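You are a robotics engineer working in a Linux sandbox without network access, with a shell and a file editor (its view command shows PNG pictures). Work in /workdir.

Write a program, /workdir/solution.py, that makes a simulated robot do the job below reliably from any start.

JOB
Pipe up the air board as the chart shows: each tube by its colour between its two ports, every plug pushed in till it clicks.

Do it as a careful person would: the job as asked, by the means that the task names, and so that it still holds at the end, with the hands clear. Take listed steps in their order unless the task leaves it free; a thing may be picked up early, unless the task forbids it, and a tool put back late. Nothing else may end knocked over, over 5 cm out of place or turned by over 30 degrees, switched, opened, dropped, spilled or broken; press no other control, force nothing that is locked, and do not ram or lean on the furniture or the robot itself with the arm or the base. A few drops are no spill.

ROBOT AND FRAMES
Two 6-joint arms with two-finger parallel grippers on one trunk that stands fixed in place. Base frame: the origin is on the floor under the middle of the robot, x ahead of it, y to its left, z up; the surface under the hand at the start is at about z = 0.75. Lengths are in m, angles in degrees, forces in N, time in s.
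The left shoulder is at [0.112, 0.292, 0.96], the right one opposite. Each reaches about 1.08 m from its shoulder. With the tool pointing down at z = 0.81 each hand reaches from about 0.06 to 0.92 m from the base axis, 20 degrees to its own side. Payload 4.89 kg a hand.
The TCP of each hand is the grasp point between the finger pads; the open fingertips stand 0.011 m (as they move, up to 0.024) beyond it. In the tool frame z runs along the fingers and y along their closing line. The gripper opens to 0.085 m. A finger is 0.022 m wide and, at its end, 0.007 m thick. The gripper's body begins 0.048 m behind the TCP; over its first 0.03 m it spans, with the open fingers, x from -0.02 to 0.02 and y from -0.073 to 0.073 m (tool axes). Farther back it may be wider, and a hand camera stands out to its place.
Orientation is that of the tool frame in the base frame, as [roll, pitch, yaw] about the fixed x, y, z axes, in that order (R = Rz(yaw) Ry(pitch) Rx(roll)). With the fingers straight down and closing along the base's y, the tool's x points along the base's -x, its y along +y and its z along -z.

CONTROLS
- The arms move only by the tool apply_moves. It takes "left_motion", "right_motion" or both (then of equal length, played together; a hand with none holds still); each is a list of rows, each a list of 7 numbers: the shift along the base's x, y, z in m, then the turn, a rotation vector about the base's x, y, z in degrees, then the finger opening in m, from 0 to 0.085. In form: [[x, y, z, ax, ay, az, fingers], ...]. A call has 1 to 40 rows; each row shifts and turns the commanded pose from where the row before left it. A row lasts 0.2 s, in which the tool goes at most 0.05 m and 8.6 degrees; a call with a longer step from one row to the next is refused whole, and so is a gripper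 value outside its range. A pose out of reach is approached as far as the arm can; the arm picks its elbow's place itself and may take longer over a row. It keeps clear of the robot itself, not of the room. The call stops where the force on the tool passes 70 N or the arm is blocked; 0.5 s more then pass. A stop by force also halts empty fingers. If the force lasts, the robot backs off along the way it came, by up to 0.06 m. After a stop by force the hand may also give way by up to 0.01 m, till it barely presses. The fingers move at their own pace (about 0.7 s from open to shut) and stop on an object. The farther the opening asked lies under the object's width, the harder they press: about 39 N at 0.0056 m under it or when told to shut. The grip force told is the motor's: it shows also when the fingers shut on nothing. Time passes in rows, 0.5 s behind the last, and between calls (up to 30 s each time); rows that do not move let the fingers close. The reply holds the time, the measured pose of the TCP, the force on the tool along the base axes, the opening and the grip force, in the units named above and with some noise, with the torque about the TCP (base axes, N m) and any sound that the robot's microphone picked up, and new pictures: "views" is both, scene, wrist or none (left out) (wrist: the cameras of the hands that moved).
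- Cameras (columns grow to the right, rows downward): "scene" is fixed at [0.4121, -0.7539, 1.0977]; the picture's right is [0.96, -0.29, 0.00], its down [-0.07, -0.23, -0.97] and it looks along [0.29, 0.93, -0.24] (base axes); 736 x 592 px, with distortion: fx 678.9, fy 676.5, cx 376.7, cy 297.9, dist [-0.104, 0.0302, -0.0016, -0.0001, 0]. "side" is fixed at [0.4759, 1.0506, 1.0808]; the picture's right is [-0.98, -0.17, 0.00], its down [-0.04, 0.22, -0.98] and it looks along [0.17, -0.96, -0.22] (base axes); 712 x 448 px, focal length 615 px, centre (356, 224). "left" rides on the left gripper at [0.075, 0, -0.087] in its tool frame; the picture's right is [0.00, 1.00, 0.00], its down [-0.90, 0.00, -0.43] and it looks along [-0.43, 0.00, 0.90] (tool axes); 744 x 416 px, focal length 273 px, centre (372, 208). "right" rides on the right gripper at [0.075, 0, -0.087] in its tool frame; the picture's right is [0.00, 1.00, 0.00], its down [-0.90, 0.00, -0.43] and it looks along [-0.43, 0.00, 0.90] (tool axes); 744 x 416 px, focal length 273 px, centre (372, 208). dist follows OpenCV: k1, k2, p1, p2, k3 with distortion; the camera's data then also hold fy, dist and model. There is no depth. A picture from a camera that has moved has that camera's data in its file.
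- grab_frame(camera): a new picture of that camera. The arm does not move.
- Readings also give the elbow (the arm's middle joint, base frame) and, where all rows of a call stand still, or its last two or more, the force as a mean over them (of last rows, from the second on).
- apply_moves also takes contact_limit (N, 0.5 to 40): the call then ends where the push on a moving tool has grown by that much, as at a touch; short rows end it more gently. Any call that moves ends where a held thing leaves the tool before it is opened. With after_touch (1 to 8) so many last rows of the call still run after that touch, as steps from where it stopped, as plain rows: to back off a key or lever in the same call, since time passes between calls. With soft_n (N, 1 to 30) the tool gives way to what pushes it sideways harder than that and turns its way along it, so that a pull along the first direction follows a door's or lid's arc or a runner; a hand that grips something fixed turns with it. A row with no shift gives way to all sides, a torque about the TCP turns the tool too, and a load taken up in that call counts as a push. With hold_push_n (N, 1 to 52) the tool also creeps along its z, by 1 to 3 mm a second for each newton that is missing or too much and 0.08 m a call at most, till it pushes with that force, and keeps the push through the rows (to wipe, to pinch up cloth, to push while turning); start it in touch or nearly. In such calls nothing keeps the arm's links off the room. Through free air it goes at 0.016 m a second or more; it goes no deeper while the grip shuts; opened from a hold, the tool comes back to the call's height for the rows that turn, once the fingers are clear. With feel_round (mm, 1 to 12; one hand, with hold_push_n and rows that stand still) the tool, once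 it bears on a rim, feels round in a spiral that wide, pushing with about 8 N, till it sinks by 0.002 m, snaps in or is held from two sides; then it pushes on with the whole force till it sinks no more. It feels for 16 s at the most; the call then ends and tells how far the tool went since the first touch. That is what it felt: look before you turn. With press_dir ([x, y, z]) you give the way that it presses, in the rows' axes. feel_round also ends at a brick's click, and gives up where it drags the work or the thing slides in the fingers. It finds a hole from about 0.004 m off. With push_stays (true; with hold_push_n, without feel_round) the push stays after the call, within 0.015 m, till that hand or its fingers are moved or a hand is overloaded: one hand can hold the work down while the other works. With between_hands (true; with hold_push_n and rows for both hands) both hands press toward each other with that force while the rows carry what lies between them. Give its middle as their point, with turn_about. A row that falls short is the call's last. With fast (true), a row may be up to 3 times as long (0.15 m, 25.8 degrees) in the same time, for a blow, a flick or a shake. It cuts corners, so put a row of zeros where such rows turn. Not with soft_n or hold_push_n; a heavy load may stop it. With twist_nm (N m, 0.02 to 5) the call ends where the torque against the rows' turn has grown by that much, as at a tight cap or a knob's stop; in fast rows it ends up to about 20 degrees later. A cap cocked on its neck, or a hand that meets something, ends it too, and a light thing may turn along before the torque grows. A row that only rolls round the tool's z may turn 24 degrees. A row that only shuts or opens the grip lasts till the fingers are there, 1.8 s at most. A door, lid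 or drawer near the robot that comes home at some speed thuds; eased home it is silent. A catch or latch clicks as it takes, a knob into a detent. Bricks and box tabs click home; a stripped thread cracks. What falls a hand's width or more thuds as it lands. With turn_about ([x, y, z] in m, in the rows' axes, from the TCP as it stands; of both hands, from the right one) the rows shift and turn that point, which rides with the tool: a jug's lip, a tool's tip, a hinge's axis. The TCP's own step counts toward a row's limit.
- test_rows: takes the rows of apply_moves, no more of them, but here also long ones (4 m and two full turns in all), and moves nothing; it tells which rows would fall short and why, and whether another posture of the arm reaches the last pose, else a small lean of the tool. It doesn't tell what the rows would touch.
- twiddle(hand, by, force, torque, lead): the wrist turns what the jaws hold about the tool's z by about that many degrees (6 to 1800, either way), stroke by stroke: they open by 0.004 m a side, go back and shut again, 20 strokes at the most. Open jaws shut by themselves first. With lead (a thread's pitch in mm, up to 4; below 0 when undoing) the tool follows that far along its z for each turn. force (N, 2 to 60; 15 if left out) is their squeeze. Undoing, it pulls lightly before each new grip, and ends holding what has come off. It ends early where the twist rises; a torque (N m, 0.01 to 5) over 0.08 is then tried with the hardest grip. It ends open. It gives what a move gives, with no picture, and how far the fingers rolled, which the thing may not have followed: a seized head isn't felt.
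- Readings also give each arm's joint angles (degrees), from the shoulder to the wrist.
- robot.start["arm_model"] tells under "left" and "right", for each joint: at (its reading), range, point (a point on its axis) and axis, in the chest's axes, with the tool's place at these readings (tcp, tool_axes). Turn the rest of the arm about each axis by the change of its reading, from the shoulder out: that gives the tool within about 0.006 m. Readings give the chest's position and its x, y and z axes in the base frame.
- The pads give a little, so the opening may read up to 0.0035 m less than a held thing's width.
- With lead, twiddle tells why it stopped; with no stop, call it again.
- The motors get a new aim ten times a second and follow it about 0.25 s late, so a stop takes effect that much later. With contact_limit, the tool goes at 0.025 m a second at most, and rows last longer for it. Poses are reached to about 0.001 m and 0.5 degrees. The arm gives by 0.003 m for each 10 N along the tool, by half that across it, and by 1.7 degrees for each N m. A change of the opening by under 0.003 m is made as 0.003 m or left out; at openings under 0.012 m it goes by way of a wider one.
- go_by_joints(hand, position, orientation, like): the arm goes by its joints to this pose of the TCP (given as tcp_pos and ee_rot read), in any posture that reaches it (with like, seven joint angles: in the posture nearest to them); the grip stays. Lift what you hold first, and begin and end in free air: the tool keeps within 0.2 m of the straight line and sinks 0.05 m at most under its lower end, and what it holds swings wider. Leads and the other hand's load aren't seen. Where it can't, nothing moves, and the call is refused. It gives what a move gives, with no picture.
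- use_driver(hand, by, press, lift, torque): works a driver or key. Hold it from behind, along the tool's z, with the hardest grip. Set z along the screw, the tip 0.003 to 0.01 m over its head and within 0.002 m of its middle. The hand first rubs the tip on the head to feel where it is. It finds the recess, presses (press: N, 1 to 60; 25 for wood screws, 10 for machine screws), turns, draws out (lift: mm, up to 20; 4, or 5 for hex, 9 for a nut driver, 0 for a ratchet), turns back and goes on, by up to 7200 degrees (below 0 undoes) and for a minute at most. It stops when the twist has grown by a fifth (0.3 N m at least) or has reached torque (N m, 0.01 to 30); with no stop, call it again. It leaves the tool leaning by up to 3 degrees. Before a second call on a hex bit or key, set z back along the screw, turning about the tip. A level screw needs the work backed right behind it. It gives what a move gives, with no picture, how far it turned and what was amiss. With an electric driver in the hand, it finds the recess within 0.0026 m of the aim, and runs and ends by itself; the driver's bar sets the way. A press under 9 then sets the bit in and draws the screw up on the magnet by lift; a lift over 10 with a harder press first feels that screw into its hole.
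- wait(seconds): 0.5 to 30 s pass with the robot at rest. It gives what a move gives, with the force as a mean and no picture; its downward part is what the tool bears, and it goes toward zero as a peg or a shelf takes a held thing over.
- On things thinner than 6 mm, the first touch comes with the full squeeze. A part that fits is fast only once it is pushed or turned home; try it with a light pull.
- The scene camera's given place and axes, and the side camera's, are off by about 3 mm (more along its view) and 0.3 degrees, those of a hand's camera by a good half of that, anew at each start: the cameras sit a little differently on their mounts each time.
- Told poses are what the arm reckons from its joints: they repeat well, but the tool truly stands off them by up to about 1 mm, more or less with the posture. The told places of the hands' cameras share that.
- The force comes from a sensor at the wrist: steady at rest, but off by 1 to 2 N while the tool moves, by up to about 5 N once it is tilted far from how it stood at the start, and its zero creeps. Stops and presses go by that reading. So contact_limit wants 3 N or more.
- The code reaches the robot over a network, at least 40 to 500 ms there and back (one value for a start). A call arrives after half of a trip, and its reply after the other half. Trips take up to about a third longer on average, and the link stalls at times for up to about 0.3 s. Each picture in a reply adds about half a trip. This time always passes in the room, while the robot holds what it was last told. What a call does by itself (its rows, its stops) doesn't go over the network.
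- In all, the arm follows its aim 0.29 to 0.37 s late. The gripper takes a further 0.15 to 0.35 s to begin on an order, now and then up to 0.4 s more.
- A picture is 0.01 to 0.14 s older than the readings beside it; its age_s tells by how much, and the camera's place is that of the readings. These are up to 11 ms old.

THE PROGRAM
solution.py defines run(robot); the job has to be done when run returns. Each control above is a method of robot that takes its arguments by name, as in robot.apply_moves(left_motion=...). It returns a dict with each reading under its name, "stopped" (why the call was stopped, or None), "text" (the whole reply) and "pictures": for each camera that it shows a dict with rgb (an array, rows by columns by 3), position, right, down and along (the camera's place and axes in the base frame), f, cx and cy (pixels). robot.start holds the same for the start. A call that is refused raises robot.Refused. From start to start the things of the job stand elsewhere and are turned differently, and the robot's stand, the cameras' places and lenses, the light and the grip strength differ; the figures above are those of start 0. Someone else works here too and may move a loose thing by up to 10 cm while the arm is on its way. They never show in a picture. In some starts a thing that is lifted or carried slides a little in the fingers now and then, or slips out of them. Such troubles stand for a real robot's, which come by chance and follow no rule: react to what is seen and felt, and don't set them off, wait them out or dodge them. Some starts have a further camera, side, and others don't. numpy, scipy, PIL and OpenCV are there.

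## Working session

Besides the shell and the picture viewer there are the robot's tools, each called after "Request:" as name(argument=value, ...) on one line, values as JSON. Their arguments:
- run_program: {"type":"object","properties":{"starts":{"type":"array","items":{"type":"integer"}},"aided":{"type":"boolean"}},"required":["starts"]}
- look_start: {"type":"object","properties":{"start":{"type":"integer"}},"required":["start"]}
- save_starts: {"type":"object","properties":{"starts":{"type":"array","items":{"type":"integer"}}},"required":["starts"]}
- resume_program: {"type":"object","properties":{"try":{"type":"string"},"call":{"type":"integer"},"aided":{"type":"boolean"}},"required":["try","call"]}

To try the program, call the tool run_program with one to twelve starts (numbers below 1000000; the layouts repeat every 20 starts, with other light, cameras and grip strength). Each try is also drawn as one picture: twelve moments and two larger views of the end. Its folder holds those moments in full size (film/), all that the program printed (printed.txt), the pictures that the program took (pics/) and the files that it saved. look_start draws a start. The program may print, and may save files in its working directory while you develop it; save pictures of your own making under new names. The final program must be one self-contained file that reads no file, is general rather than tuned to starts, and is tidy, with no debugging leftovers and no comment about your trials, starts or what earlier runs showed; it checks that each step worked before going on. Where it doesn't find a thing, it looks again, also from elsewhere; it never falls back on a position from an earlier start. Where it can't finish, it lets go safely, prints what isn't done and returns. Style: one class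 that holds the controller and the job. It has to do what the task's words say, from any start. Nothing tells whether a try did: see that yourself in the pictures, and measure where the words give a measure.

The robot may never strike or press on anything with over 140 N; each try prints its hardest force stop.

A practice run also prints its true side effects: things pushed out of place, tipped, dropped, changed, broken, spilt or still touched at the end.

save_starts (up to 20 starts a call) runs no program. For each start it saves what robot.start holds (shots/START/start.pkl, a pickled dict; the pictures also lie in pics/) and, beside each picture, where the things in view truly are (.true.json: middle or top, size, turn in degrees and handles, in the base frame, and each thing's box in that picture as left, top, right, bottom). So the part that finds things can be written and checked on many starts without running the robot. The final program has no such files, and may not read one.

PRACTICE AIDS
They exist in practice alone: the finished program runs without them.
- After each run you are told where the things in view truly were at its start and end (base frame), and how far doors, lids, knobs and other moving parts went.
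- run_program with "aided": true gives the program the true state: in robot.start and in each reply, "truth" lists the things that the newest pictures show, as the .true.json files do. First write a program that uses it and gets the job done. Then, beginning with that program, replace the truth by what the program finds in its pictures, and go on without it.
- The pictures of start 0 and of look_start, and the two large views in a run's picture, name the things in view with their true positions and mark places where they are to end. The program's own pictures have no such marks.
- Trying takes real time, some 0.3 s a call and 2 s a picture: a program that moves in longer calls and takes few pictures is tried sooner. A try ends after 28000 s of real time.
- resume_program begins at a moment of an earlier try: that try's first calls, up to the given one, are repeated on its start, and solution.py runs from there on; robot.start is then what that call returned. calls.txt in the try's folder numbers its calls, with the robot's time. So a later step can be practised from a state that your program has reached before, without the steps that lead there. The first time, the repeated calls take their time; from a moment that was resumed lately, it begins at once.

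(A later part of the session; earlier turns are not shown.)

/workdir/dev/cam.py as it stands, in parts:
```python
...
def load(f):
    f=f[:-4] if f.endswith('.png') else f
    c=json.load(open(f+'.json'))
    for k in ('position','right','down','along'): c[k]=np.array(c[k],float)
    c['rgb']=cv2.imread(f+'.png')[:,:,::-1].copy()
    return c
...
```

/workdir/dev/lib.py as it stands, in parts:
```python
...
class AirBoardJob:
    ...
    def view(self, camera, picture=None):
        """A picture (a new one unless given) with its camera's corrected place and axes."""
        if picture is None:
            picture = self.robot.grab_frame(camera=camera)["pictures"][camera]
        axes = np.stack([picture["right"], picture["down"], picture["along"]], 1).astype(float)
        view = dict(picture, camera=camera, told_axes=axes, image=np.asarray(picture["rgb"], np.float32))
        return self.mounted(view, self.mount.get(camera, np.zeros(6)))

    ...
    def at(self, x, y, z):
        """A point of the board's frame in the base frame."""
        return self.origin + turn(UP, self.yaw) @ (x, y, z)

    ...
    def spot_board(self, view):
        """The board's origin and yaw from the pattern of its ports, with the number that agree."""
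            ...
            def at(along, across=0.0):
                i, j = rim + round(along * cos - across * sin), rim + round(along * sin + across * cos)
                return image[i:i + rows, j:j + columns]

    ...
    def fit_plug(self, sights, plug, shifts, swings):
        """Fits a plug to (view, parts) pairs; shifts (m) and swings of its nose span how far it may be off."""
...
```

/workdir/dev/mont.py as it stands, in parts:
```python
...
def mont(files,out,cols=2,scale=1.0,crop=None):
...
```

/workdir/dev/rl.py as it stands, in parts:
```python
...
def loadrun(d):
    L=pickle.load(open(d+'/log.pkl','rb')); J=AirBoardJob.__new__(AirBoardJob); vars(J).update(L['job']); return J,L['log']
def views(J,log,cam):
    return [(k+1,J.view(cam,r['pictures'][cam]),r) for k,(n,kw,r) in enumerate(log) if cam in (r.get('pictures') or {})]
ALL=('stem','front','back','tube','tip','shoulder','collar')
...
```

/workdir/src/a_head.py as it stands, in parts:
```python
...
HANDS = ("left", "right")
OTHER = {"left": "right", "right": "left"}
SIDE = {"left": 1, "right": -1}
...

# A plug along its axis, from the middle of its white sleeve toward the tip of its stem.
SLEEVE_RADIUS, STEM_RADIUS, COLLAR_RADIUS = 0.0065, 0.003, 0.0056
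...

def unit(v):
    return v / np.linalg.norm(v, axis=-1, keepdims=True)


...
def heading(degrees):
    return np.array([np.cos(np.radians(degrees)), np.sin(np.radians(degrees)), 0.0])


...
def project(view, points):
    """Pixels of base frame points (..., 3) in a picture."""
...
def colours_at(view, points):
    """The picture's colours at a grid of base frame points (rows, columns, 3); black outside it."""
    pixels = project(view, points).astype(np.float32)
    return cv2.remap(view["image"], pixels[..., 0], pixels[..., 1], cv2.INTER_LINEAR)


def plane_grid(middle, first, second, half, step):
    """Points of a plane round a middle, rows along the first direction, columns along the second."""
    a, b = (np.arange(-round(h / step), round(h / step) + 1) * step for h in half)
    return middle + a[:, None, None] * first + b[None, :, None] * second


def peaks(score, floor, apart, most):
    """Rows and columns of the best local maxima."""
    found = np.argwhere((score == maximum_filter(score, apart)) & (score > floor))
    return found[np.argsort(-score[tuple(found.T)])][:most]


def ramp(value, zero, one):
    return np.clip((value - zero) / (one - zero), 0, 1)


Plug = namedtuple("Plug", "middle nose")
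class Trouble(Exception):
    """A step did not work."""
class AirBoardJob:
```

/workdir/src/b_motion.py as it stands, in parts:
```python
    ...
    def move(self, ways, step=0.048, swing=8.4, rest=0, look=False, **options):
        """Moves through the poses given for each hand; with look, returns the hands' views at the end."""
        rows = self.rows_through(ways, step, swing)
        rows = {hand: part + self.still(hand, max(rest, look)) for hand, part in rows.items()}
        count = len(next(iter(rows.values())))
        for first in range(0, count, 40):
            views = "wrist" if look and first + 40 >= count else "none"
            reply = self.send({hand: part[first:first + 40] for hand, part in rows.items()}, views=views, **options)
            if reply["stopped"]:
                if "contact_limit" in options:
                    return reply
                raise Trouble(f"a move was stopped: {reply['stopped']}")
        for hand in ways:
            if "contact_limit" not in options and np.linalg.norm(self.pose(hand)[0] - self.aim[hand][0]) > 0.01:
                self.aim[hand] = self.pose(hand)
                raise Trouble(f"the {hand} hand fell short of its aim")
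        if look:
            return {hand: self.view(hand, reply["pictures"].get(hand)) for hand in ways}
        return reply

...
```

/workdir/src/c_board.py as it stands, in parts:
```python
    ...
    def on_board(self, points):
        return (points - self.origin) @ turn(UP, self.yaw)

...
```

```bash
cd /workdir && cat src/c_board.py src/d_plugs.py
```

```text
    # ------------------------------------------------------------- the board

    def at(self, x, y, z):
        """A point of the board's frame in the base frame."""
        return self.origin + turn(UP, self.yaw) @ (x, y, z)

    def on_board(self, points):
        return (points - self.origin) @ turn(UP, self.yaw)

    def lean(self, azimuth, tilt):
        return leaning(azimuth + self.yaw, tilt)

    @staticmethod
    def collar_match(view, grid, step):
        """How much each point of a level grid looks like the middle of a port's blue collar."""
        colours = colours_at(view, grid)
        blueness = colours[..., 2] - colours[..., 0]
        ring = np.arange(-round(0.0056 / step), round(0.0056 / step) + 1) * step
        radius = np.hypot(ring[:, None], ring[None, :])
        inside = radius < 0.0056
        pattern = np.clip((radius - 0.0037) / max(step, 0.0008) + 0.5, 0, 1)
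        pattern = (pattern - pattern[inside].mean()) * inside
        mean = inside.astype(np.float32) / inside.sum()
        spread = cv2.filter2D(blueness ** 2, -1, mean) - cv2.filter2D(blueness, -1, mean) ** 2
        match = cv2.filter2D(blueness, -1, (pattern / np.sqrt((pattern ** 2).sum() * inside.sum())).astype(np.float32))
        return match / np.sqrt(np.maximum(spread, 0) + 16)

    def spot_board(self, view):
        """The board's origin and yaw from the pattern of its ports, with the number that agree."""
        step, model = 0.001, np.array(list(PORTS.values()))
        floor = TABLE_Z + MAT_THICKNESS
        middle = np.array([*view["origin"][:2], floor + model[:, 2].mean()]) + 0.15 * view["axes"][:, 2] * (1, 1, 0)
        grid = plane_grid(middle, heading(0), heading(90), (0.3, 0.45), step)
        rays = grid[tuple(peaks(self.collar_match(view, grid, step), 0.3, 13, 60).T)] - view["origin"]
        if len(rays) < 6:
            return 0, None, None
        reach = (floor + model[None, :, 2] - view["origin"][2]) / rays[:, None, 2]
        seen = view["origin"] + rays[:, None] * reach[..., None]
        best = (0, None, None)
        for yaw in np.arange(-30.0, 30.5, 1.0):
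            votes = (seen - model @ turn(UP, yaw).T).reshape(-1, 3)
            tree = cKDTree(votes)
            near = max(tree.query_ball_point(votes, 0.004), key=len)
            origin = votes[near].mean(0)
            count = len(near) - np.linalg.norm(votes[near] - origin, axis=1).mean() / 0.004
            if count > best[0]:
                best = (count, origin, yaw)
        return best

    def find_board(self):
        found = [self.spot_board(self.view(hand, self.now["pictures"].get(hand))) for hand in HANDS]
        places = [(0.62, 0.12), (0.72, 0.12), (0.52, 0.12), (0.62, 0.32), (0.62, 0.14)]
        for x, y in places:
            if max(count for count, _, _ in found) > 7:
                break
            views = self.move({hand: [(np.array([x, SIDE[hand] * y, 1.04]), leaning(180, -15))] for hand in HANDS},
                              look=True)
            found += [self.spot_board(view) for view in views.values()]
        count, self.origin, self.yaw = max(found, key=lambda result: result[0])
        if count <= 7:
            raise Trouble("the air board was not found")
        self.ports = {name: self.at(*place) for name, place in PORTS.items()}

    def port_pixel(self, view, place):
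        """Where the port near a place shows in a picture, or None if it is not plain to see."""
        step = 0.00025
        grid = plane_grid(place, heading(0), heading(90), (0.012, 0.012), step)
        match = self.collar_match(view, grid, step)[23:-23, 23:-23]
        i, j = np.unravel_index(match.argmax(), match.shape)
        if match[i, j] < 0.72 or min(i, j) == 0 or max(i, j) == len(match) - 1:
            return None
        shift = [0.5 * (a - c) / (a - 2 * b + c) for a, b, c in (match[i - 1:i + 2, j], match[i, j - 1:j + 2])]
        return project(view, grid[i + 23, j + 23] + np.array([*shift, 0]) * step)

    def measure_board(self, views):
        """Fits the board's pose, each port's place and the cameras' mounts to all the views."""
        model = np.array(list(PORTS.values()))
        sightings = []
        for view in views:
            pixels = {k: self.port_pixel(view, place) for k, place in enumerate(self.ports.values())}
            pixels = {k: pixel for k, pixel in pixels.items() if pixel is not None}
            if len(pixels) >= 4:
                sightings.append((view, list(pixels), np.array(list(pixels.values()))))

        def unpack(x):
            mounts = dict(zip(HANDS, x[:12].reshape(2, 6)))
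            origin, yaw = self.origin + x[12:15], self.yaw + np.degrees(x[15])
            return mounts, origin, yaw, origin + (model + x[16:64].reshape(-1, 3)) @ turn(UP, yaw).T

        def misfit(x):
            mounts, _, _, ports = unpack(x)
            sways = x[64:].reshape(-1, 3)
            parts = [(project(self.mounted(view, mounts[view["camera"]]), ports[which] + sway) - pixels).ravel() / 0.15
                     for (view, which, pixels), sway in zip(sightings, sways)]
            return np.concatenate(parts + [x[:12] / np.tile([0.0015] * 3 + [0.003] * 3, 2),
                                           x[16:64] / 0.0003, x[64:] / 0.0002])

        if any(sum(view["camera"] == hand for view, _, _ in sightings) < 2 for hand in HANDS):
            return False
        fit = least_squares(misfit, np.zeros(64 + 3 * len(sightings)), loss="soft_l1", x_scale=1e-3, max_nfev=12)
        self.mount, self.origin, self.yaw, ports = unpack(fit.x)
        self.ports = dict(zip(PORTS, ports))
        return np.median(np.abs(fit.fun)) < 2

    def survey(self):
        """Looks at the ports with both hands from several sides."""
        self.find_board()
        for rise in (0.0, 0.04, 0.08):
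            views = []
            for x, y, z, azimuth, tilt in ((0.02, 0.13, 0.20, 180, -20), (-0.03, 0.13, 0.14, 95, 10),
                                           (-0.13, 0.12, 0.15, 160, 25)):
                ways = {hand: [(self.at(x, SIDE[hand] * y, z + rise), self.lean(180 + SIDE[hand] * (azimuth - 180), tilt))]
                        for hand in HANDS}
                views += self.move(ways, rest=2, look=True).values()
            if self.measure_board(views):
                return
        raise Trouble("the ports could not be measured")

    # ---------------------------------------------------------- seeing plugs

    @staticmethod
    def spot_plugs(view, colour, middle, first, second, half, angles):
        """Plugs of a colour that lie in or near a plane, best first; angles count from its first direction."""
        step, rim = 0.001, 31
        grid = plane_grid(middle, first, second, np.add(half, rim * step), step)
        image = np.log(cv2.GaussianBlur(colours_at(view, grid), (0, 0), 0.8) + 10)
        rows, columns = image.shape[0] - 2 * rim, image.shape[1] - 2 * rim
        wanted = np.array(TUBE_COLOURS[colour], np.float32)
        size = lambda difference: np.sqrt(np.einsum("...k,...k", difference, difference))
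        best, best_angle = np.zeros((rows, columns), np.float32), np.zeros((rows, columns))
        for angle in angles:
            cos, sin = heading(angle)[:2]

            def at(along, across=0.0):
                i, j = rim + round(along * cos - across * sin), rim + round(along * sin + across * cos)
                return image[i:i + rows, j:j + columns]

            sleeve = [at(along, across) for along in (-7, 0, 7) for across in (-3, 3)]
            white = sum(sleeve) / len(sleeve)
            tube, stem = (at(-19) + at(-23) + at(-27)) / 3, (at(17) + at(20) + at(23)) / 3
            tint = tube - white - wanted
            shade = tint.mean(-1)
            score = ramp(size(tint - shade[..., None]), 0.9 if colour != "black" else 0.45, 0.1)
            score *= ramp(np.abs(shade), 1.0, 0.3) * ramp(size(white - white.mean(-1, keepdims=True)), 0.5, 0.25)
            score *= ramp(sum(size(part - white) for part in sleeve) / len(sleeve), 0.6, 0.05)
            score *= np.tanh(np.minimum(size(tube - at(-23, 7)), size(tube - at(-23, -7))) / 0.6)
            score *= np.tanh(size(at(-15) - at(-8)) / 1.5) * np.tanh(size(at(-15, 3) + at(-15, -3) - 2 * white) / 2)
            score *= 0.3 + 0.7 * np.tanh(np.minimum(size(stem - at(20, 7)), size(stem - at(20, -7))) / 0.25)
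            score *= 0.6 + 0.4 * np.tanh((size(white - at(0, 9.5)) + size(white - at(0, -9.5))) / 0.6)
            best_angle[score > best] = angle
            best = np.maximum(best, score)
        return [(best[i, j], Plug(grid[i + rim, j + rim], heading(best_angle[i, j])[:2] @ np.array([first, second])))
                for i, j in peaks(best, 0.06, 21, 12)]

    @staticmethod
    def outline(view, middles, noses, parts):
        """For each guess, points on the named edges of a plug and the directions across those edges."""
        sight = unit(view["origin"] - middles)
        sideways = unit(np.cross(noses, sight))
        facing = np.cross(sideways, noses)
        toward = np.sign((noses * sight).sum(-1))[:, None, None]
        middles, noses, sideways, facing = (v[:, None] for v in (middles, noses, sideways, facing))
        share = np.linspace(0, 1, 5)[None, :, None]
        edges = []
        flanks = {"stem": (STEM_RADIUS, SLEEVE_FRONT + 0.004, TIP - 0.002),
                  "front": (SLEEVE_RADIUS, 0.002, SLEEVE_FRONT - 0.001),
                  "back": (SLEEVE_RADIUS, SLEEVE_BACK + 0.001, -0.002),
                  "tube": (STEM_RADIUS, COLLAR_END - 0.009, COLLAR_END - 0.004)}
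        for name, (radius, start, end) in flanks.items():
            if name in parts:
                axis = middles + noses * (start + share * (end - start))
                edges += [(axis + sign * radius * sideways, sideways) for sign in (-1, 1)]
        rims = {"tip": (TIP, STEM_RADIUS - 0.0006, -toward, 40), "shoulder": (SLEEVE_FRONT, SLEEVE_RADIUS, 1, 25),
                "collar": (SLEEVE_BACK, np.where(toward > 0, SLEEVE_RADIUS, COLLAR_RADIUS), 1, 40)}
        for name, (along, radius, near, arc) in rims.items():
            if name in parts:
                angle = np.radians(arc * (2 * share - 1))
                rim = radius * (near * np.cos(angle) * facing + np.sin(angle) * sideways)
                edges.append((middles + noses * along + rim, noses))
        points = np.stack([points for points, _ in edges], 1)
        return points, np.stack([np.broadcast_to(across, points[:, 0].shape) for _, across in edges], 1)

    def outline_score(self, view, middles, noses, parts, blur):
        """How well each guess's outline lies on edges of the picture: about 1 for a perfect match."""
        slopes = view.setdefault("slopes", {})
        if blur not in slopes:
            smooth = cv2.GaussianBlur(np.log(view["image"] + 20), (0, 0), blur)
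            slopes[blur] = [cv2.Sobel(smooth, cv2.CV_32F, dx, 1 - dx, ksize=1, scale=blur + 0.7) for dx in (1, 0)]
        points, across = self.outline(view, middles, noses, parts)
        pixels = project(view, points)
        normals = unit(project(view, points + 1e-4 * across) - pixels)
        where = pixels.reshape(len(pixels), -1, 2).astype(np.float32)
        slope = sum(cv2.remap(image, where, None, cv2.INTER_CUBIC).reshape(*pixels.shape[:-1], 3) * normals[..., [k]]
                    for k, image in enumerate(slopes[blur]))
        strength = np.linalg.norm(slope.mean(2), axis=-1)
        return np.log1p(strength / 0.15).mean(1) / 1.5

    def fit_plug(self, sights, plug, shifts, swings):
        """Fits a plug to (view, parts) pairs; shifts (m) and swings of its nose span how far it may be off."""
        random = np.random.default_rng(0)
        shifts, swings = (np.reshape(span, (-1, 3)) for span in (shifts, swings))
        count = len(shifts) + len(swings)
        mean, spread = np.zeros(count), np.eye(count)
        for blur in (2.0, 2.0, 2.0, 1.2, 1.2, 1.2, 0.7, 0.7, 0.7, 0.7):
            tries = mean + random.standard_normal((120 * count, count)) @ spread.T
            middles = plug.middle + tries[:, :len(shifts)] @ shifts
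            noses = unit(plug.nose + tries[:, len(shifts):] @ swings)
            scores = np.mean([self.outline_score(view, middles, noses, parts, blur) for view, parts in sights], 0)
            best = np.argsort(0.002 * (tries ** 2).sum(1) - scores)[:12 * count]
            mean = tries[best].mean(0)
            spread = np.linalg.cholesky(np.atleast_2d(np.cov(tries[best].T)) * 1.2 + 0.03 * spread @ spread.T)
        return Plug(middles[best].mean(0), unit(noses[best].mean(0))), scores[best].mean()
```

```bash
cd /workdir && cat dev/build.sh dev/dbg.py dev/rl.py dev/mont.py dev/e5.py dev/t6.py
```

```text
#!/bin/bash
# usage: build.sh tail.py  -> solution.py ; also lib.py (no tail)
cd /workdir; cat src/[a-y]_*.py > dev/lib.py; cat dev/lib.py "$@" > solution.py; python3 -c "import ast;ast.parse(open('solution.py').read())"; wc -l solution.py

import pickle, time as _time
class Spy:
    """dev only: logs calls and keeps truth"""
    def __init__(s, robot): s._r=robot; s.start=robot.start; s.Refused=robot.Refused; s.log=[]; s.truth=robot.start.get('truth'); s.t=robot.start.get('time',0)
    def __getattr__(s, n):
        f=getattr(s._r,n)
        def g(**kw):
            r=f(**kw)
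            if 'truth' in r: s.truth=r['truth']
            s.t=r.get('time',s.t)
            s.log.append((n,kw,{k:v for k,v in r.items() if k!='text'} if n!='test_rows' else r))
            return r
        return g
    def save(s, job=None):
        pickle.dump(dict(log=s.log, job={k:v for k,v in vars(job).items() if k not in('robot','now')} if job else None), open('log.pkl','wb'))
def plugs_truth(spy, colour):
    return [t for t in spy.truth or [] if t['name']==colour+' tube plug']
np.set_printoptions(precision=4, suppress=True, linewidth=200)
import sys,pickle,json,time; sys.path.insert(0,'/workdir/dev')
from lib import *
from mont import mont
np.set_printoptions(precision=4, suppress=True, linewidth=200)
def loadrun(d):
    L=pickle.load(open(d+'/log.pkl','rb')); J=AirBoardJob.__new__(AirBoardJob); vars(J).update(L['job']); return J,L['log']
def views(J,log,cam):
    return [(k+1,J.view(cam,r['pictures'][cam]),r) for k,(n,kw,r) in enumerate(log) if cam in (r.get('pictures') or {})]
ALL=('stem','front','back','tube','tip','shoulder','collar')
def draw(J,v,p,parts=ALL,z=5,hw=(32,55)):
    c=project(v,p.middle+p.nose*.004); x0,y0=int(c[0])-hw[0],int(c[1])-hw[1]
    M=np.array([[z,0,-x0*z],[0,z,-y0*z]],float)
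    im=cv2.warpAffine(v['rgb'][:,:,::-1].copy(),M,(2*hw[0]*z,2*hw[1]*z),flags=cv2.INTER_CUBIC)
    for q in project(v,J.outline(v,p.middle[None],p.nose[None],parts)[0]).reshape(-1,2):
        cv2.circle(im,(int(round((q[0]-x0)*z)),int(round((q[1]-y0)*z))),1,(255,0,255),-1)
    return im
import sys,cv2,numpy as np
def mont(files,out,cols=2,scale=1.0,crop=None):
    ims=[]
    for f in files:
        im=cv2.imread(f) if isinstance(f,str) else f
        if crop: im=im[crop[1]:crop[3],crop[0]:crop[2]]
        im=cv2.resize(im,None,fx=scale,fy=scale,interpolation=cv2.INTER_CUBIC if scale>1 else cv2.INTER_AREA)
        if isinstance(f,str): cv2.putText(im,f.split('/')[-1][:-4],(3,14),0,.5,(0,0,255),1)
        ims.append(im)
    H=max(i.shape[0] for i in ims);W=max(i.shape[1] for i in ims)
    rows=(len(ims)+cols-1)//cols
    o=np.zeros((H*rows,W*cols,3),np.uint8)
    for k,i in enumerate(ims): o[k//cols*H:k//cols*H+i.shape[0],k%cols*W:k%cols*W+i.shape[1]]=i
    cv2.imwrite(out,o)
if __name__=='__main__':
    a=sys.argv[1:]
    crop=None
    if a[0].startswith('c='): crop=[int(x) for x in a[0][2:].split(',')]; a=a[1:]
    mont(a[2:],'/workdir/v/a.png',int(a[0]),float(a[1]),crop)
def run(robot):
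    spy=Spy(robot); J=AirBoardJob(spy)
    try:
        J.survey(); print(spy.t, J.origin, J.yaw, {h:(m[:3]*1000).round(1).tolist()+np.degrees(m[3:]).round(2).tolist() for h,m in J.mount.items()})
        A='left' if J.origin[1]<0.035 else 'right'; B=OTHER[A]; s=SIDE[A]; col='blue' if s>0 else 'yellow'
        tr=lambda: [((np.array(t['centre'])-J.origin).round(3).tolist(),t['tilt'],t['yaw']) for t in plugs_truth(spy,col) if t['centre'][2]>.77]
        R=J.lean(180,-45); g=np.array([-.0066,0,.0191]); C=J.at(-.1395+.002,s*.283,.0065)
        tcp=C-R@g
        J.jaws[A]=.024; J.jaws[B]=.04
        J.move({A:[(tcp+[0,0,.1],R),(tcp+[0,0,.03],R)],B:[(J.at(-.26,-s*.2,.2),J.lean(180+s*90,10))]},look=True)
        J.move({A:[(tcp+[0,0,.005],R)]})
        r=J.move({A:[(tcp-[0,0,.006],R)]},step=.003,contact_limit=4)
        print('touch',J.pose(A)[0]-tcp,r['stopped'],r[A+'_wrist_force'])
        J.move({A:[(J.pose(A)[0]+[0,0,.0015],R)]})
        J.grip(0,A); print(spy.t,J.now[A+'_gripper_width'],J.now[A+'_grasp_force'])
        R2=J.lean(180-s*90,20)
        J.move({A:[(tcp+[0,0,.03],R),(J.at(-.2,s*.283,.18),J.lean(180,-15)),(J.at(-.29,s*.283,.22),J.lean(180,10)),(J.at(-.28,s*.2,.22),J.lean(180-s*45,20)),(J.at(-.26,s*.09,.22),R2)]},look=True)
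        print(spy.t,tr())
        for az in (-35,35,0):
            RB=J.lean(180+s*90+az,20)
            P=J.at(-.26,-s*.07,.08)
            J.move({B:[(P-RB@[0,0,.075],RB)]},look=True); print(spy.t,tr())
        P=np.array(min(plugs_truth(spy,col),key=lambda t:np.linalg.norm(t['centre']-P))['centre'])+[0,0,.0065]
        RB=J.lean(180+s*90,15)
        J.move({B:[(P-RB@[0,0,.06],RB),(P-RB@[0,0,.0175],RB)]},look=True); print(spy.t,tr())
        J.grip(0,B); print(spy.t,J.now[B+'_gripper_width'],J.now[B+'_grasp_force'],tr())
        J.move({A:[(J.at(-.24,s*.07,.13),J.lean(180-s*55,45))],B:[(J.at(-.24,-s*.06,.13),J.lean(180+s*55,30))]},look=True); print(spy.t,tr())
        J.view('scene')
    finally: spy.save(J)
from rl import *
ims=[]
for st,B,col in((0,'left','yellow'),(5,'right','blue'),(9,'left','yellow'),(13,'right','blue')):
    J,log=loadrun(f'runs/006_start{st}'); V=views(J,log,B); s=-SIDE[B]
    vs=[v for k,v,r in V[-4:-1]]; tr=[t for t in V[-2][2]['truth'] if t['name']==col+' tube plug' and .8<t['centre'][2]<.9][0]
    P0=Plug(J.at(-.26,-s*.08,.075),unit(np.array([0,-s*.25,-1])))
    for v in vs:
        t=time.time()
        sec=unit(np.cross(P0.nose,v['origin']-P0.middle))
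        c=J.spot_plugs(v,col,P0.middle,P0.nose,sec,(.04,.05),range(-24,25,6))
        print([(round(float(a),2),(b.middle-tr['centre']).round(3)) for a,b in c[:2]],round(time.time()-t,2))
    t=time.time()
    p,sc=J.fit_plug([(v,ALL) for v in vs],Plug(np.array(tr['centre'])+[0,0,.006],P0.nose),np.eye(3)*.002,np.eye(3)[:2]*.08)
    print(st,'fit',(p.middle+p.nose*.0065-tr['centre'])*1000,np.degrees(np.arccos(-p.nose[2])),tr['tilt'],sc,time.time()-t)
    if st in(0,5): ims+=[draw(J,v,p) for v in (vs[0],vs[2])]
    A=OTHER[B]; V=views(J,log,A)
    v=V[0][1]
    for cn in TUBE_COLOURS:
        t=time.time()
        c=J.spot_plugs(v,cn,J.at(0,s*.26,.0065),heading(0),heading(90),(.2,.1),[-6,0,6,174,180,186])
        print('  ',cn,[(round(float(a),2),J.on_board(b.middle)[:2].round(3).tolist()) for a,b in c[:5]],round(time.time()-t,2))
    v=V[3][1]
    p,sc=J.fit_plug([(v,ALL)],Plug(J.at(-.1395,s*.283,.0065),heading(180)),np.eye(3)[:2]*.002,np.eye(3)[1]*.05)
    print('  mat fit',J.on_board(p.middle),p.nose,sc)
    if st==0: ims+=[draw(J,v,p)]
mont(ims,'v/a.png',5)
```

```bash
cd /workdir && python3 dev/mont.py 2 0.8 start0/pics/000_scene.png start0/pics/000_right.png runs/003_start1/pics/009_right.png start0/pics/000_side.png; ls runs/006_start5 runs/006_start5/pics | head -60; cat dev/kin.py
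```

```text
runs/006_start5:
calls.txt
film
film.png
log.pkl
pics
printed.txt
solution.py

runs/006_start5/pics:
000_left.json
000_left.png
000_right.json
000_right.png
000_scene.json
000_scene.png
000_side.json
000_side.png
001_left.json
001_left.png
001_right.json
001_right.png
002_left.json
002_left.png
002_right.json
002_right.png
004_left.json
004_left.png
004_right.json
004_right.png
005_left.json
005_left.png
005_right.json
005_right.png
011_left.json
011_left.png
013_right.json
013_right.png
014_right.json
014_right.png
015_right.json
015_right.png
017_right.json
017_right.png
019_left.json
019_left.png
019_right.json
019_right.png
020_scene.json
020_scene.png
import numpy as np, pickle
from scipy.spatial.transform import Rotation as Rot
from base import *
S=pickle.load(open('/workdir/shots/1/start.pkl','rb'))
class Arm:
    def __init__(s,h,start=S):
        m=start['arm_model'][h]; k=[0,1,3,4,5,6]; c=np.array(start['chest position'])
        s.q0=np.array(m['at'])[k]; s.rng=np.array(m['range'])[k]; s.pt=np.array(m['point'])[k]+c; s.ax=np.array(m['axis'])[k]
        s.ax/=np.linalg.norm(s.ax,axis=1,keepdims=True)
        s.tcp=np.array(m['tcp'])+c; s.R=np.array(m['tool_axes']).T
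    def fk(s,q):
        R=np.eye(3);t=np.zeros(3);P=[];A=[]
        for i in range(6):
            P.append(R@s.pt[i]+t);A.append(R@s.ax[i])
            Q=Rot.from_rotvec(s.ax[i]*np.radians(q[i]-s.q0[i])).as_matrix()
            t=t+R@(s.pt[i]-Q@s.pt[i]);R=R@Q
        return R@s.tcp+t,R@s.R,np.array(P),np.array(A)
    def ik(s,p,R,q):
        q=np.array(q,float)
        for _ in range(60):
            t,T,P,A=s.fk(q)
            e=np.r_[p-t,Rot.from_matrix(R@T.T).as_rotvec()]
            if np.abs(e).max()<1e-4: return q
            J=np.vstack([np.cross(A,t-P).T,A.T])
            d=np.linalg.solve(J.T@J+1e-4*np.eye(6),J.T@e)
            q+=np.degrees(d)/max(1,np.abs(d).max()/.25)
        return None
    def caps(s,q):
        t,R,P,A=s.fk(q)
        w3=P[5]-0.1*R[:,2]; off=P[1]-P[0]
        return [(P[1],P[2]+off*.95,.06),(P[2]+off*.95,P[2],.06),(P[2],P[3],.045),(P[3],P[4],.045),(P[4],w3,.045),(w3,t-.09*R[:,2],.043),
          (t+R@[0,.055,-.068],t+R@[0,-.055,-.068],.014),(t+R@[0,.055,-.068],t+R@[0,.01,.015],.012),(t+R@[0,-.055,-.068],t+R@[0,-.01,.015],.012),(t+R@[.075,0,-.087],t+R@[.085,0,-.105],.024)]
def segd(a,b,c,d):
    u=np.linspace(0,1,15)[:,None]
    return np.linalg.norm((a+(b-a)*u)[:,None]-(c+(d-c)*u)[None],axis=2).min()
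def gap(c1,c2): return min((segd(a,b,c,d)-r-s,i,j) for i,(a,b,r) in enumerate(c1) for j,(c,d,s) in enumerate(c2))
def lean(psi,tilt): return Rz(psi-180)@Ry(-tilt)@DOWN
```

View /workdir/v/a.png

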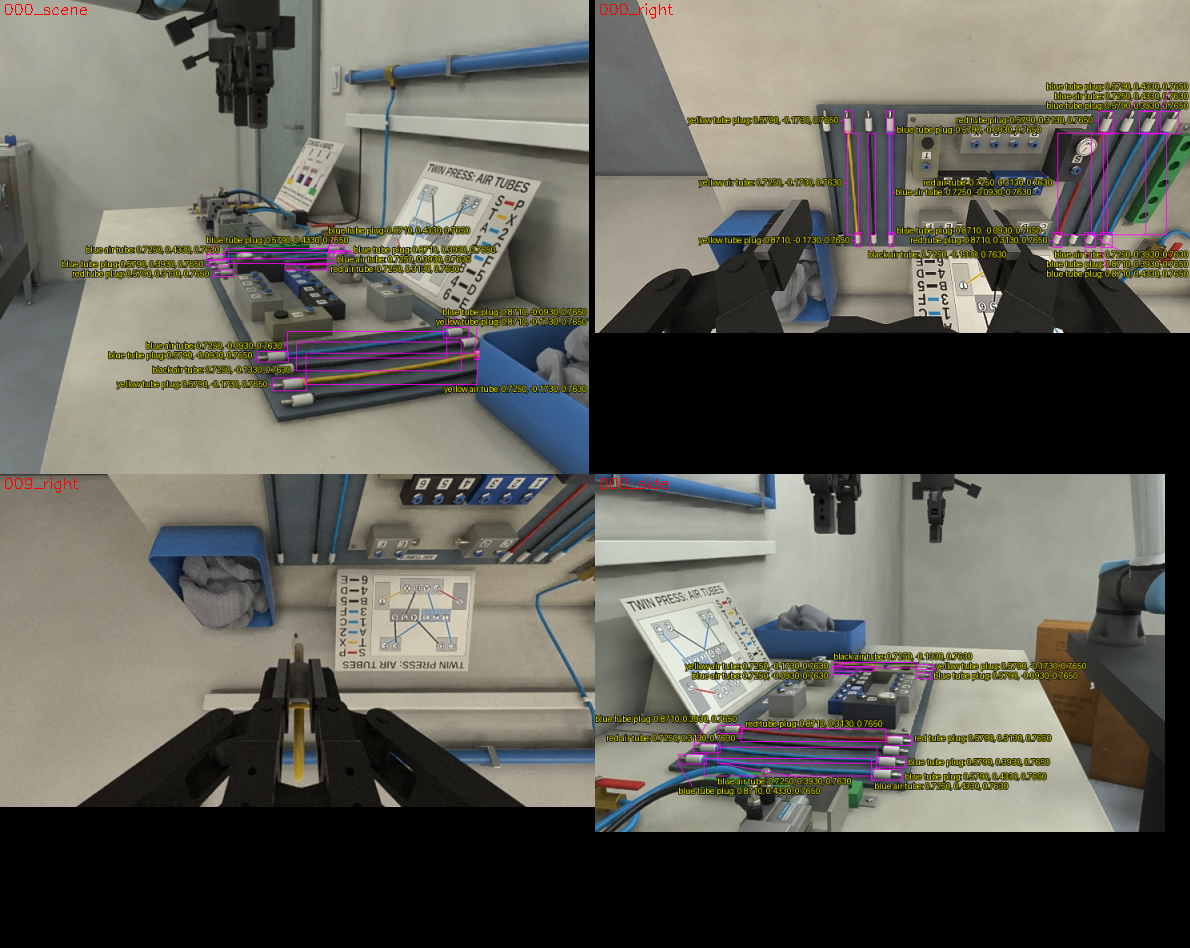

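```bash
cd /workdir
cat > dev/t7.py <<'EOF'
from rl import *
lay={.203:'red',.243:'black',.283:'blue',.323:'blue',-.203:'blue',-.243:'black',-.283:'yellow',-.323:'black'}
acc={}
for st in range(20):
    S=pickle.load(open(f'shots/{st}/start.pkl','rb'))
    class R: start=S
    J=AirBoardJob(R)
    vs=[J.view(h,S['pictures'][h]) for h in HANDS]
    c,o,y=max((J.spot_board(v) for v in vs),key=lambda r:r[0]); J.origin,J.yaw=o,y
    for v in vs:
        for yy,col in lay.items():
            m=J.at(-.1395,yy,.0065); px=project(v,m)
            if not(60<px[0]<680 and 20<px[1]<215): continue
            p,sc=J.fit_plug([(v,ALL)],Plug(m,heading(180)),np.eye(3)[:2]*.002,np.eye(3)[1]*.03)
            g=lambda al,ac: np.log(colours_at(v,np.array([[p.middle+p.nose*a*.001+np.array([0,b*.001,0]) for a in al for b in ac]]))[0]+10).mean(0)
            w=g((-7,0,7),(-3,3))
            acc.setdefault(col,[]).append(np.r_[g((-19,-23,-27),(0,))-w,g((-14,),(-2,2))-w,g((17,20,23),(0,))-w,w,sc])
for c,a in acc.items():
    a=np.array(a); print(c,len(a)); print(' ',a.mean(0).round(2)); print(' ',a.std(0).round(2))
EOF
python3 dev/t7.py
python3 - <<'EOF'
import sys; sys.path.insert(0,'/workdir/dev')
from rl import *
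J,log=loadrun('/workdir/runs/006_start5')
for n,kw,r in log[6:]:
    if n=='apply_moves': print(round(r['time'],1),r['left_wrist_force'],r['left_ft_torque'],r['left_gripper_width'],r['left_grasp_force'],r.get('heard'))
print(log[-2][2].keys())
EOF
```

```text
red 24
  [-0.22 -0.96 -0.98 -0.32 -1.08 -1.1   0.05  0.05  0.04  5.15  5.14  5.09  1.3 ]
  [0.24 0.38 0.38 0.1  0.26 0.27 0.13 0.13 0.13 0.23 0.22 0.2  0.14]
black 48
  [-1.34 -1.32 -1.28 -1.28 -1.27 -1.26  0.05  0.04  0.03  5.18  5.17  5.11  1.41]
  [0.18 0.19 0.19 0.22 0.22 0.22 0.1  0.1  0.11 0.17 0.17 0.16 0.09]
blue 45
  [-1.18 -0.42 -0.06 -1.14 -0.51 -0.16  0.03  0.03  0.01  5.23  5.21  5.16  1.38]
  [0.08 0.06 0.05 0.21 0.08 0.05 0.14 0.15 0.15 0.13 0.13 0.13 0.06]
yellow 15
  [-0.   -0.16 -1.08 -0.04 -0.19 -0.9  -0.04 -0.05 -0.08  5.17  5.15  5.09  1.41]
  [0.03 0.03 0.08 0.06 0.07 0.16 0.08 0.09 0.1  0.1  0.1  0.1  0.04]
15.3 [0.9, -0.3, 2.4] [0.0, -0.16, -0.01] 0.0237 0.1 None
16.6 [1.0, -0.3, 2.4] [0.0, -0.13, -0.01] 0.0117 29.5 None
21.5 [-0.1, -0.3, 0.0] [0.08, -0.02, 0.02] 0.012 29.9 None
23.4 [0.3, -0.2, -0.1] [0.07, 0.04, 0.01] 0.012 29.7 None
26.1 [0.4, -0.3, 0.1] [0.09, 0.05, -0.01] 0.012 29.8 None
28.1 [0.7, -0.7, 0.1] [0.15, 0.09, -0.01] 0.012 29.3 None
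29.4 [0.5, -0.4, -0.2] [0.1, 0.07, 0.0] 0.012 30.3 None
30.9 [0.4, -0.5, -0.6] [0.09, 0.06, 0.01] 0.012 29.6 None
33.0 [1.4, -0.1, -0.6] [0.01, 0.13, -0.02] 0.012 29.5 None
dict_keys(['stopped', 'time', 'left_tcp_pos', 'left_ee_rot', 'left_wrist_force', 'left_ft_torque', 'left_gripper_width', 'left_grasp_force', 'left_joint angles', 'left_elbow', 'right_tcp_pos', 'right_ee_rot', 'right_wrist_force', 'right_ft_torque', 'right_gripper_width', 'right_grasp_force', 'right_joint angles', 'right_elbow', "left joints allow a turn about the tool's z of", "right joints allow a turn about the tool's z of", 'chest position', 'chest axes', 'truth', 'pictures'])
```

```bash
cd /workdir && cat > dev/t8.py <<'EOF'
from rl import *
ims=[]
for st,B,col in ((0,'left','yellow'),(5,'right','blue')):
    J,log=loadrun(f'runs/006_start{st}'); V=views(J,log,B); s=-SIDE[B]
    for k,v,r in V[-3:]:
        ps=[t for t in r['truth'] if t['name']==col+' tube plug']
        t=min(ps,key=lambda t:np.linalg.norm(np.array(t['centre'])-v['origin']))
        c=project(v,np.array(t['centre'])); z=5; x0,y0=int(c[0])-25,int(c[1])-55
        ims.append(cv2.warpAffine(v['rgb'][:,:,::-1].copy(),np.array([[z,0,-x0*z],[0,z,-y0*z]],float),(50*z,115*z),flags=cv2.INTER_CUBIC))
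        print(k,t)
mont(ims,'v/a.png',6,.85)
EOF
python3 dev/t8.py
```

```text
12 {'name': 'yellow tube plug', 'centre': [0.459, 0.197, 0.83], 'size': [0.013, 0.013, 0.041], 'yaw': 24.0, 'tilt': 14, 'foot_top_z': [0.809, 0.852]}
13 {'name': 'yellow tube plug', 'centre': [0.459, 0.197, 0.83], 'size': [0.013, 0.013, 0.041], 'yaw': 24.0, 'tilt': 14, 'foot_top_z': [0.809, 0.852]}
15 {'name': 'yellow tube plug', 'centre': [0.489, 0.161, 0.868], 'size': [0.013, 0.013, 0.041], 'yaw': 59.0, 'tilt': 0, 'foot_top_z': [0.847, 0.889]}
12 {'name': 'blue tube plug', 'centre': [0.372, -0.174, 0.823], 'size': [0.013, 0.013, 0.041], 'yaw': -156.0, 'tilt': 14, 'foot_top_z': [0.801, 0.844]}
13 {'name': 'blue tube plug', 'centre': [0.372, -0.174, 0.823], 'size': [0.013, 0.013, 0.041], 'yaw': -156.0, 'tilt': 14, 'foot_top_z': [0.801, 0.844]}
15 {'name': 'blue tube plug', 'centre': [0.392, -0.141, 0.868], 'size': [0.013, 0.013, 0.041], 'yaw': 169.0, 'tilt': 1, 'foot_top_z': [0.847, 0.888]}
```

View /workdir/v/a.png

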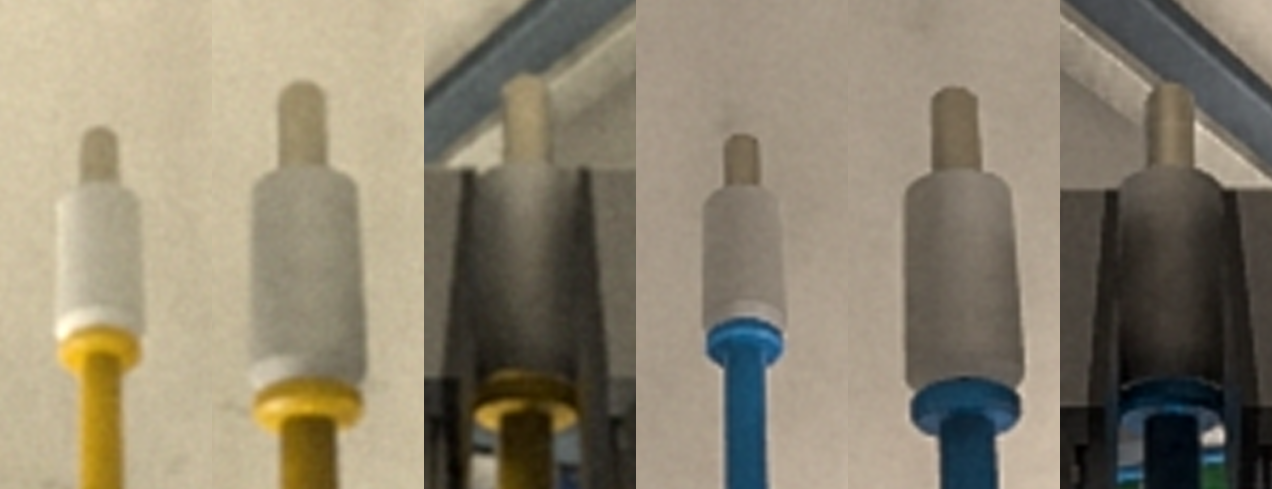

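```bash
cd /workdir && python3 - <<'EOF'
import re
h=open('src/a_head.py').read()
a=h.index('# A plug along its axis'); b=h.index('def unit')
h=h[:a]+'''CHART = [("red", "S", "P"), ("yellow", "T", "X"), ("blue", "A", "2"), ("blue", "1", "C"), ("blue", "3", "F"),
         ("black", "B", "5"), ("black", "4", "D"), ("black", "6", "E")]

# A plug along its axis, from the middle of its white sleeve toward the tip of its stem.
SLEEVE_RADIUS, STEM_RADIUS, COLLAR_RADIUS = 0.0065, 0.003, 0.0058
COLLAR_END, SLEEVE_BACK, SLEEVE_FRONT, TIP = -0.014, -0.012, 0.012, 0.027
SEATED_DEPTH = 0.0145
PLUG_EDGES = ("stem", "front", "back", "tube", "tip", "shoulder", "collar")
# Each colour as the logarithms of its red, green and blue over those of white, less their mean.
HUES = {"red": (0.67, -0.33, -0.35), "yellow": (0.42, 0.25, -0.68),
        "blue": (-0.63, 0.14, 0.5), "black": (0.0, 0.0, 0.0)}

# The grip for pushing: the fingers slant to the plug, so that the tube runs clear of the palm.
SLANT = 30.0
GRIP_DEPTH = 0.0165
FINGER_ROW = 228


'''+h[b:]
open('src/a_head.py','w').write(h)
m=open('src/b_motion.py').read()
m=m.replace("max(rest, look))","max(rest, 2 * look))")
open('src/b_motion.py','w').write(m)
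c=open('src/c_board.py').read()
c=c.replace("rest=2, look=True","look=True")
open('src/c_board.py','w').write(c)
d=open('src/d_plugs.py').read()
a=d.index('    @staticmethod\n    def spot_plugs'); b=d.index('    @staticmethod\n    def outline')
d=d[:a]+'''    @staticmethod
    def spot_plugs(view, middle, first, second, half, angles):
        """(score, colour, plug) for plugs in or near a plane, best first; angles count from its first direction."""
        step, rim = 0.001, 31
        grid = plane_grid(middle, first, second, np.add(half, rim * step), step)
        image = np.log(cv2.GaussianBlur(colours_at(view, grid), (0, 0), 0.8) + 10)
        size = lambda difference: np.sqrt(np.einsum("...k,...k", difference, difference))
        darkest = image.min(-1)
        likely = cv2.dilate(darkest, np.ones((15, 15))) - darkest > 0.45
        likely = cv2.dilate(likely.astype(np.uint8), np.ones((33, 33))) > 0
        likely &= image.max(-1) - darkest < 0.5
        pixels = project(view, grid)
        likely &= (pixels > 8).all(-1) & (pixels < np.array(view["image"].shape[1::-1]) - 8).all(-1)
        rows, columns = np.argwhere(likely[rim:-rim, rim:-rim]).T + rim
        best, best_angle, tints = np.zeros(darkest.shape), np.zeros(darkest.shape), np.zeros(image.shape)
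        for angle in angles:
            cos, sin = heading(angle)[:2]

            def at(along, across=0.0, source=image):
                return source[i + round(along * cos - across * sin), j + round(along * sin + across * cos)]

            i, j = rows, columns
            dim = np.maximum(at(-15, 0, darkest), at(-23, 0, darkest))
            keep = np.minimum(at(-7, 0, darkest), at(7, 0, darkest)) - dim > 0.35
            i, j = rows[keep], columns[keep]
            sleeve = [at(along, across) for along in (-7, 0, 7) for across in (-3, 3)]
            white = sum(sleeve) / len(sleeve)
            tube, stem = (at(-19) + at(-23) + at(-27)) / 3, (at(17) + at(20) + at(23)) / 3
            score = ramp(sum(size(part - white) for part in sleeve) / len(sleeve), 0.6, 0.05)
            score *= ramp(size(stem - white), 1.6, 0.7)
            score *= np.tanh(np.minimum(size(tube - at(-23, 7)), size(tube - at(-23, -7))) / 0.6)
            score *= np.tanh(size(at(-15) - at(-8)) / 1.2) * np.tanh(size(at(-15, 3) + at(-15, -3) - 2 * white) / 2)
            score *= 0.2 + 0.8 * np.tanh(np.minimum(size(stem - at(20, 7)), size(stem - at(20, -7))) / 0.25)
            score *= 0.6 + 0.4 * np.tanh((size(white - at(0, 9.5)) + size(white - at(0, -9.5))) / 0.6)
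            better = score > best[i, j]
            where = i[better], j[better]
            best[where], best_angle[where] = score[better], angle
            tints[where] = ((at(-15) + tube) / 2 - white)[better]
        found = []
        for where in map(tuple, peaks(best, 0.08, 21, 24)):
            hue = tints[where] - tints[where].mean()
            colour = min(HUES, key=lambda name: np.linalg.norm(hue - HUES[name]))
            nose = heading(best_angle[where])[:2] @ np.array([first, second])
            found.append((best[where], colour, Plug(grid[where], nose)))
        return found

'''+d[b:]
d=d.replace('"back": (SLEEVE_RADIUS, SLEEVE_BACK + 0.001, -0.002)','"back": (SLEEVE_RADIUS, SLEEVE_BACK + 0.003, -0.002)')
d=d.replace('(SLEEVE_BACK, np.where(toward > 0, SLEEVE_RADIUS, COLLAR_RADIUS), 1, 40)','(SLEEVE_BACK, COLLAR_RADIUS, 1, 40)')
d+='''
    def sight_plug(self, view, colour, guess, span, angles):
        """The plug of this colour that shows within span of a guess, at the guess's distance, or None."""
        sight = unit(guess.middle - view["origin"])
        across = unit(np.cross(guess.nose, sight))
        best = (0.55, None)
        spots = self.spot_plugs(view, guess.middle, guess.nose, across, (span, span), angles)
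        for score, _, plug in [spot for spot in spots if spot[1] == colour][:2]:
            shifts = [0.0015 * across, 0.0015 * np.cross(sight, across), 0.008 * sight]
            fitted, match = self.fit_plug([(view, PLUG_EDGES)], plug, shifts, 0.06 * across)
            match -= 2 * np.linalg.norm(fitted.middle - guess.middle)
            if match + score > best[0]:
                best = (match + score, fitted)
        return best[1]

    @staticmethod
    def cross_sights(sights, guess):
        """The plug where the lines of sight meet, and the widest gap by which one of them misses it."""
        rays = [unit(plug.middle - view["origin"]) for view, plug in sights]
        flat = [np.eye(3) - np.outer(ray, ray) for ray in rays]
        pull = 0.002 * np.eye(3)
        middle = np.linalg.solve(sum(flat) + pull, pull @ sights[-1][1].middle
                                 + sum(part @ view["origin"] for part, (view, _) in zip(flat, sights)))
        normals = [unit(np.cross(ray, plug.nose)) for ray, (_, plug) in zip(rays, sights)]
        nose = np.linalg.solve(sum(np.outer(normal, normal) for normal in normals) + 10 * pull, guess.nose)
        gap = max(np.linalg.norm(part @ (middle - view["origin"])) for part, (view, _) in zip(flat, sights))
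        return Plug(middle, unit(nose)), gap

    def locate(self, hand, colour, plug, station, span, angles):
        """Looks at a plug from either side and from straight ahead, till three views agree on its place."""
        sights, misses = [], 0
        for side in (1, -1, 0) * 4:
            view = self.move({hand: [station(plug, side)]}, look=True)[hand]
            seen = self.sight_plug(view, colour, plug, span, angles)
            if seen is None:
                sights, misses = sights[-1:], misses + 1
                if misses > 2:
                    break
                continue
            sights = sights[-2:] + [(view, seen)]
            plug, gap = self.cross_sights(sights, plug)
            if len(sights) == 3 and gap < 0.0008:
                swings = 0.03 * np.linalg.svd(plug.nose[None])[2][1:]
                return self.fit_plug([(view, PLUG_EDGES) for view, _ in sights], plug, 0.0005 * np.eye(3), swings)[0]
        raise Trouble(f"the {colour} plug was not seen at rest")
'''
open('src/d_plugs.py','w').write(d)
EOF
dev/build.sh; cat > dev/t6.py <<'EOF'
from rl import *
for st,B,col in ((0,'left','yellow'),(5,'right','blue'),(9,'left','yellow'),(13,'right','blue')):
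    J,log=loadrun(f'runs/006_start{st}'); V=views(J,log,B); s=-SIDE[B]
    vs=[v for k,v,r in V[-5:-1]]; tr=[t for t in V[-2][2]['truth'] if t['name']==col+' tube plug' and .8<t['centre'][2]<.9][0]
    P0=Plug(J.at(-.26,-s*.07,.085),unit(np.array([0,-s*.25,-1]))); S=[]
    for v in vs:
        t=time.time()
        p=J.sight_plug(v,col,P0,.05,range(-24,25,6)); S=S[-2:]+[(v,p)]
        P0,gap=J.cross_sights(S,P0)
        print(st,(P0.middle+P0.nose*.0065-tr['centre'])*1000,round(np.degrees(np.arccos(-P0.nose[2])),1),tr['tilt'],round(gap*1000,2),round(time.time()-t,2))
    p,sc=J.fit_plug([(v,ALL) for v,_ in S],P0,np.eye(3)*.0005,np.eye(3)[:2]*.03)
    print('  fit',(p.middle+p.nose*.0065-tr['centre'])*1000,np.degrees(np.arccos(-p.nose[2])),sc)
    A=OTHER[B]; V=views(J,log,A)
    v=V[0][1]
    t=time.time()
    c=J.spot_plugs(v,J.at(-.05,s*.26,.0065),heading(0),heading(90),(.2,.2),range(0,360,10))
    print('  ',[(round(float(a),2),cn,J.on_board(b.middle)[:2].round(3).tolist(),int(project(v,b.middle)[1])) for a,cn,b in c[:9]],round(time.time()-t,2))
EOF
python3 dev/t6.py
```

```text
470 solution.py
0 [-5.4023 -3.9584 -5.3979] 15.0 14 0.0 0.12
0 [-1.7553 -0.0171  0.7249] 14.6 14 0.15 0.15
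0 [-1.655  -0.0388  0.7698] 14.6 14 0.21 0.1
0 [-1.5188 -0.5692  0.1628] 14.0 14 0.2 0.11
  fit [-1.5346 -0.6321  0.2947] 13.80309974807863 0.9083274653924958
   [(0.8, 'black', [-0.142, -0.325], 64), (0.76, 'blue', [0.14, -0.203], 321), (0.74, 'yellow', [-0.141, -0.285], 65), (0.72, 'blue', [-0.141, -0.204], 66), (0.61, 'black', [0.141, -0.242], 322), (0.47, 'black', [0.15, -0.434], 329), (0.45, 'black', [0.136, -0.46], 317), (0.4, 'black', [0.107, -0.303], 293), (0.39, 'black', [-0.138, -0.241], 68)] 0.2
5 [ 28.1239 -21.8437  16.4228] 22.8 14 0.0 0.13Traceback (most recent call last):
  File "/workdir/dev/t6.py", line 9, in <module>
    P0,gap=J.cross_sights(S,P0)
           ~~~~~~~~~~~~~~^^^^^^
  File "/workdir/dev/lib.py", line 444, in cross_sights
    rays = [unit(plug.middle - view["origin"]) for view, plug in sights]
                 ^^^^^^^^^^^
AttributeError: 'NoneType' object has no attribute 'middle'
```

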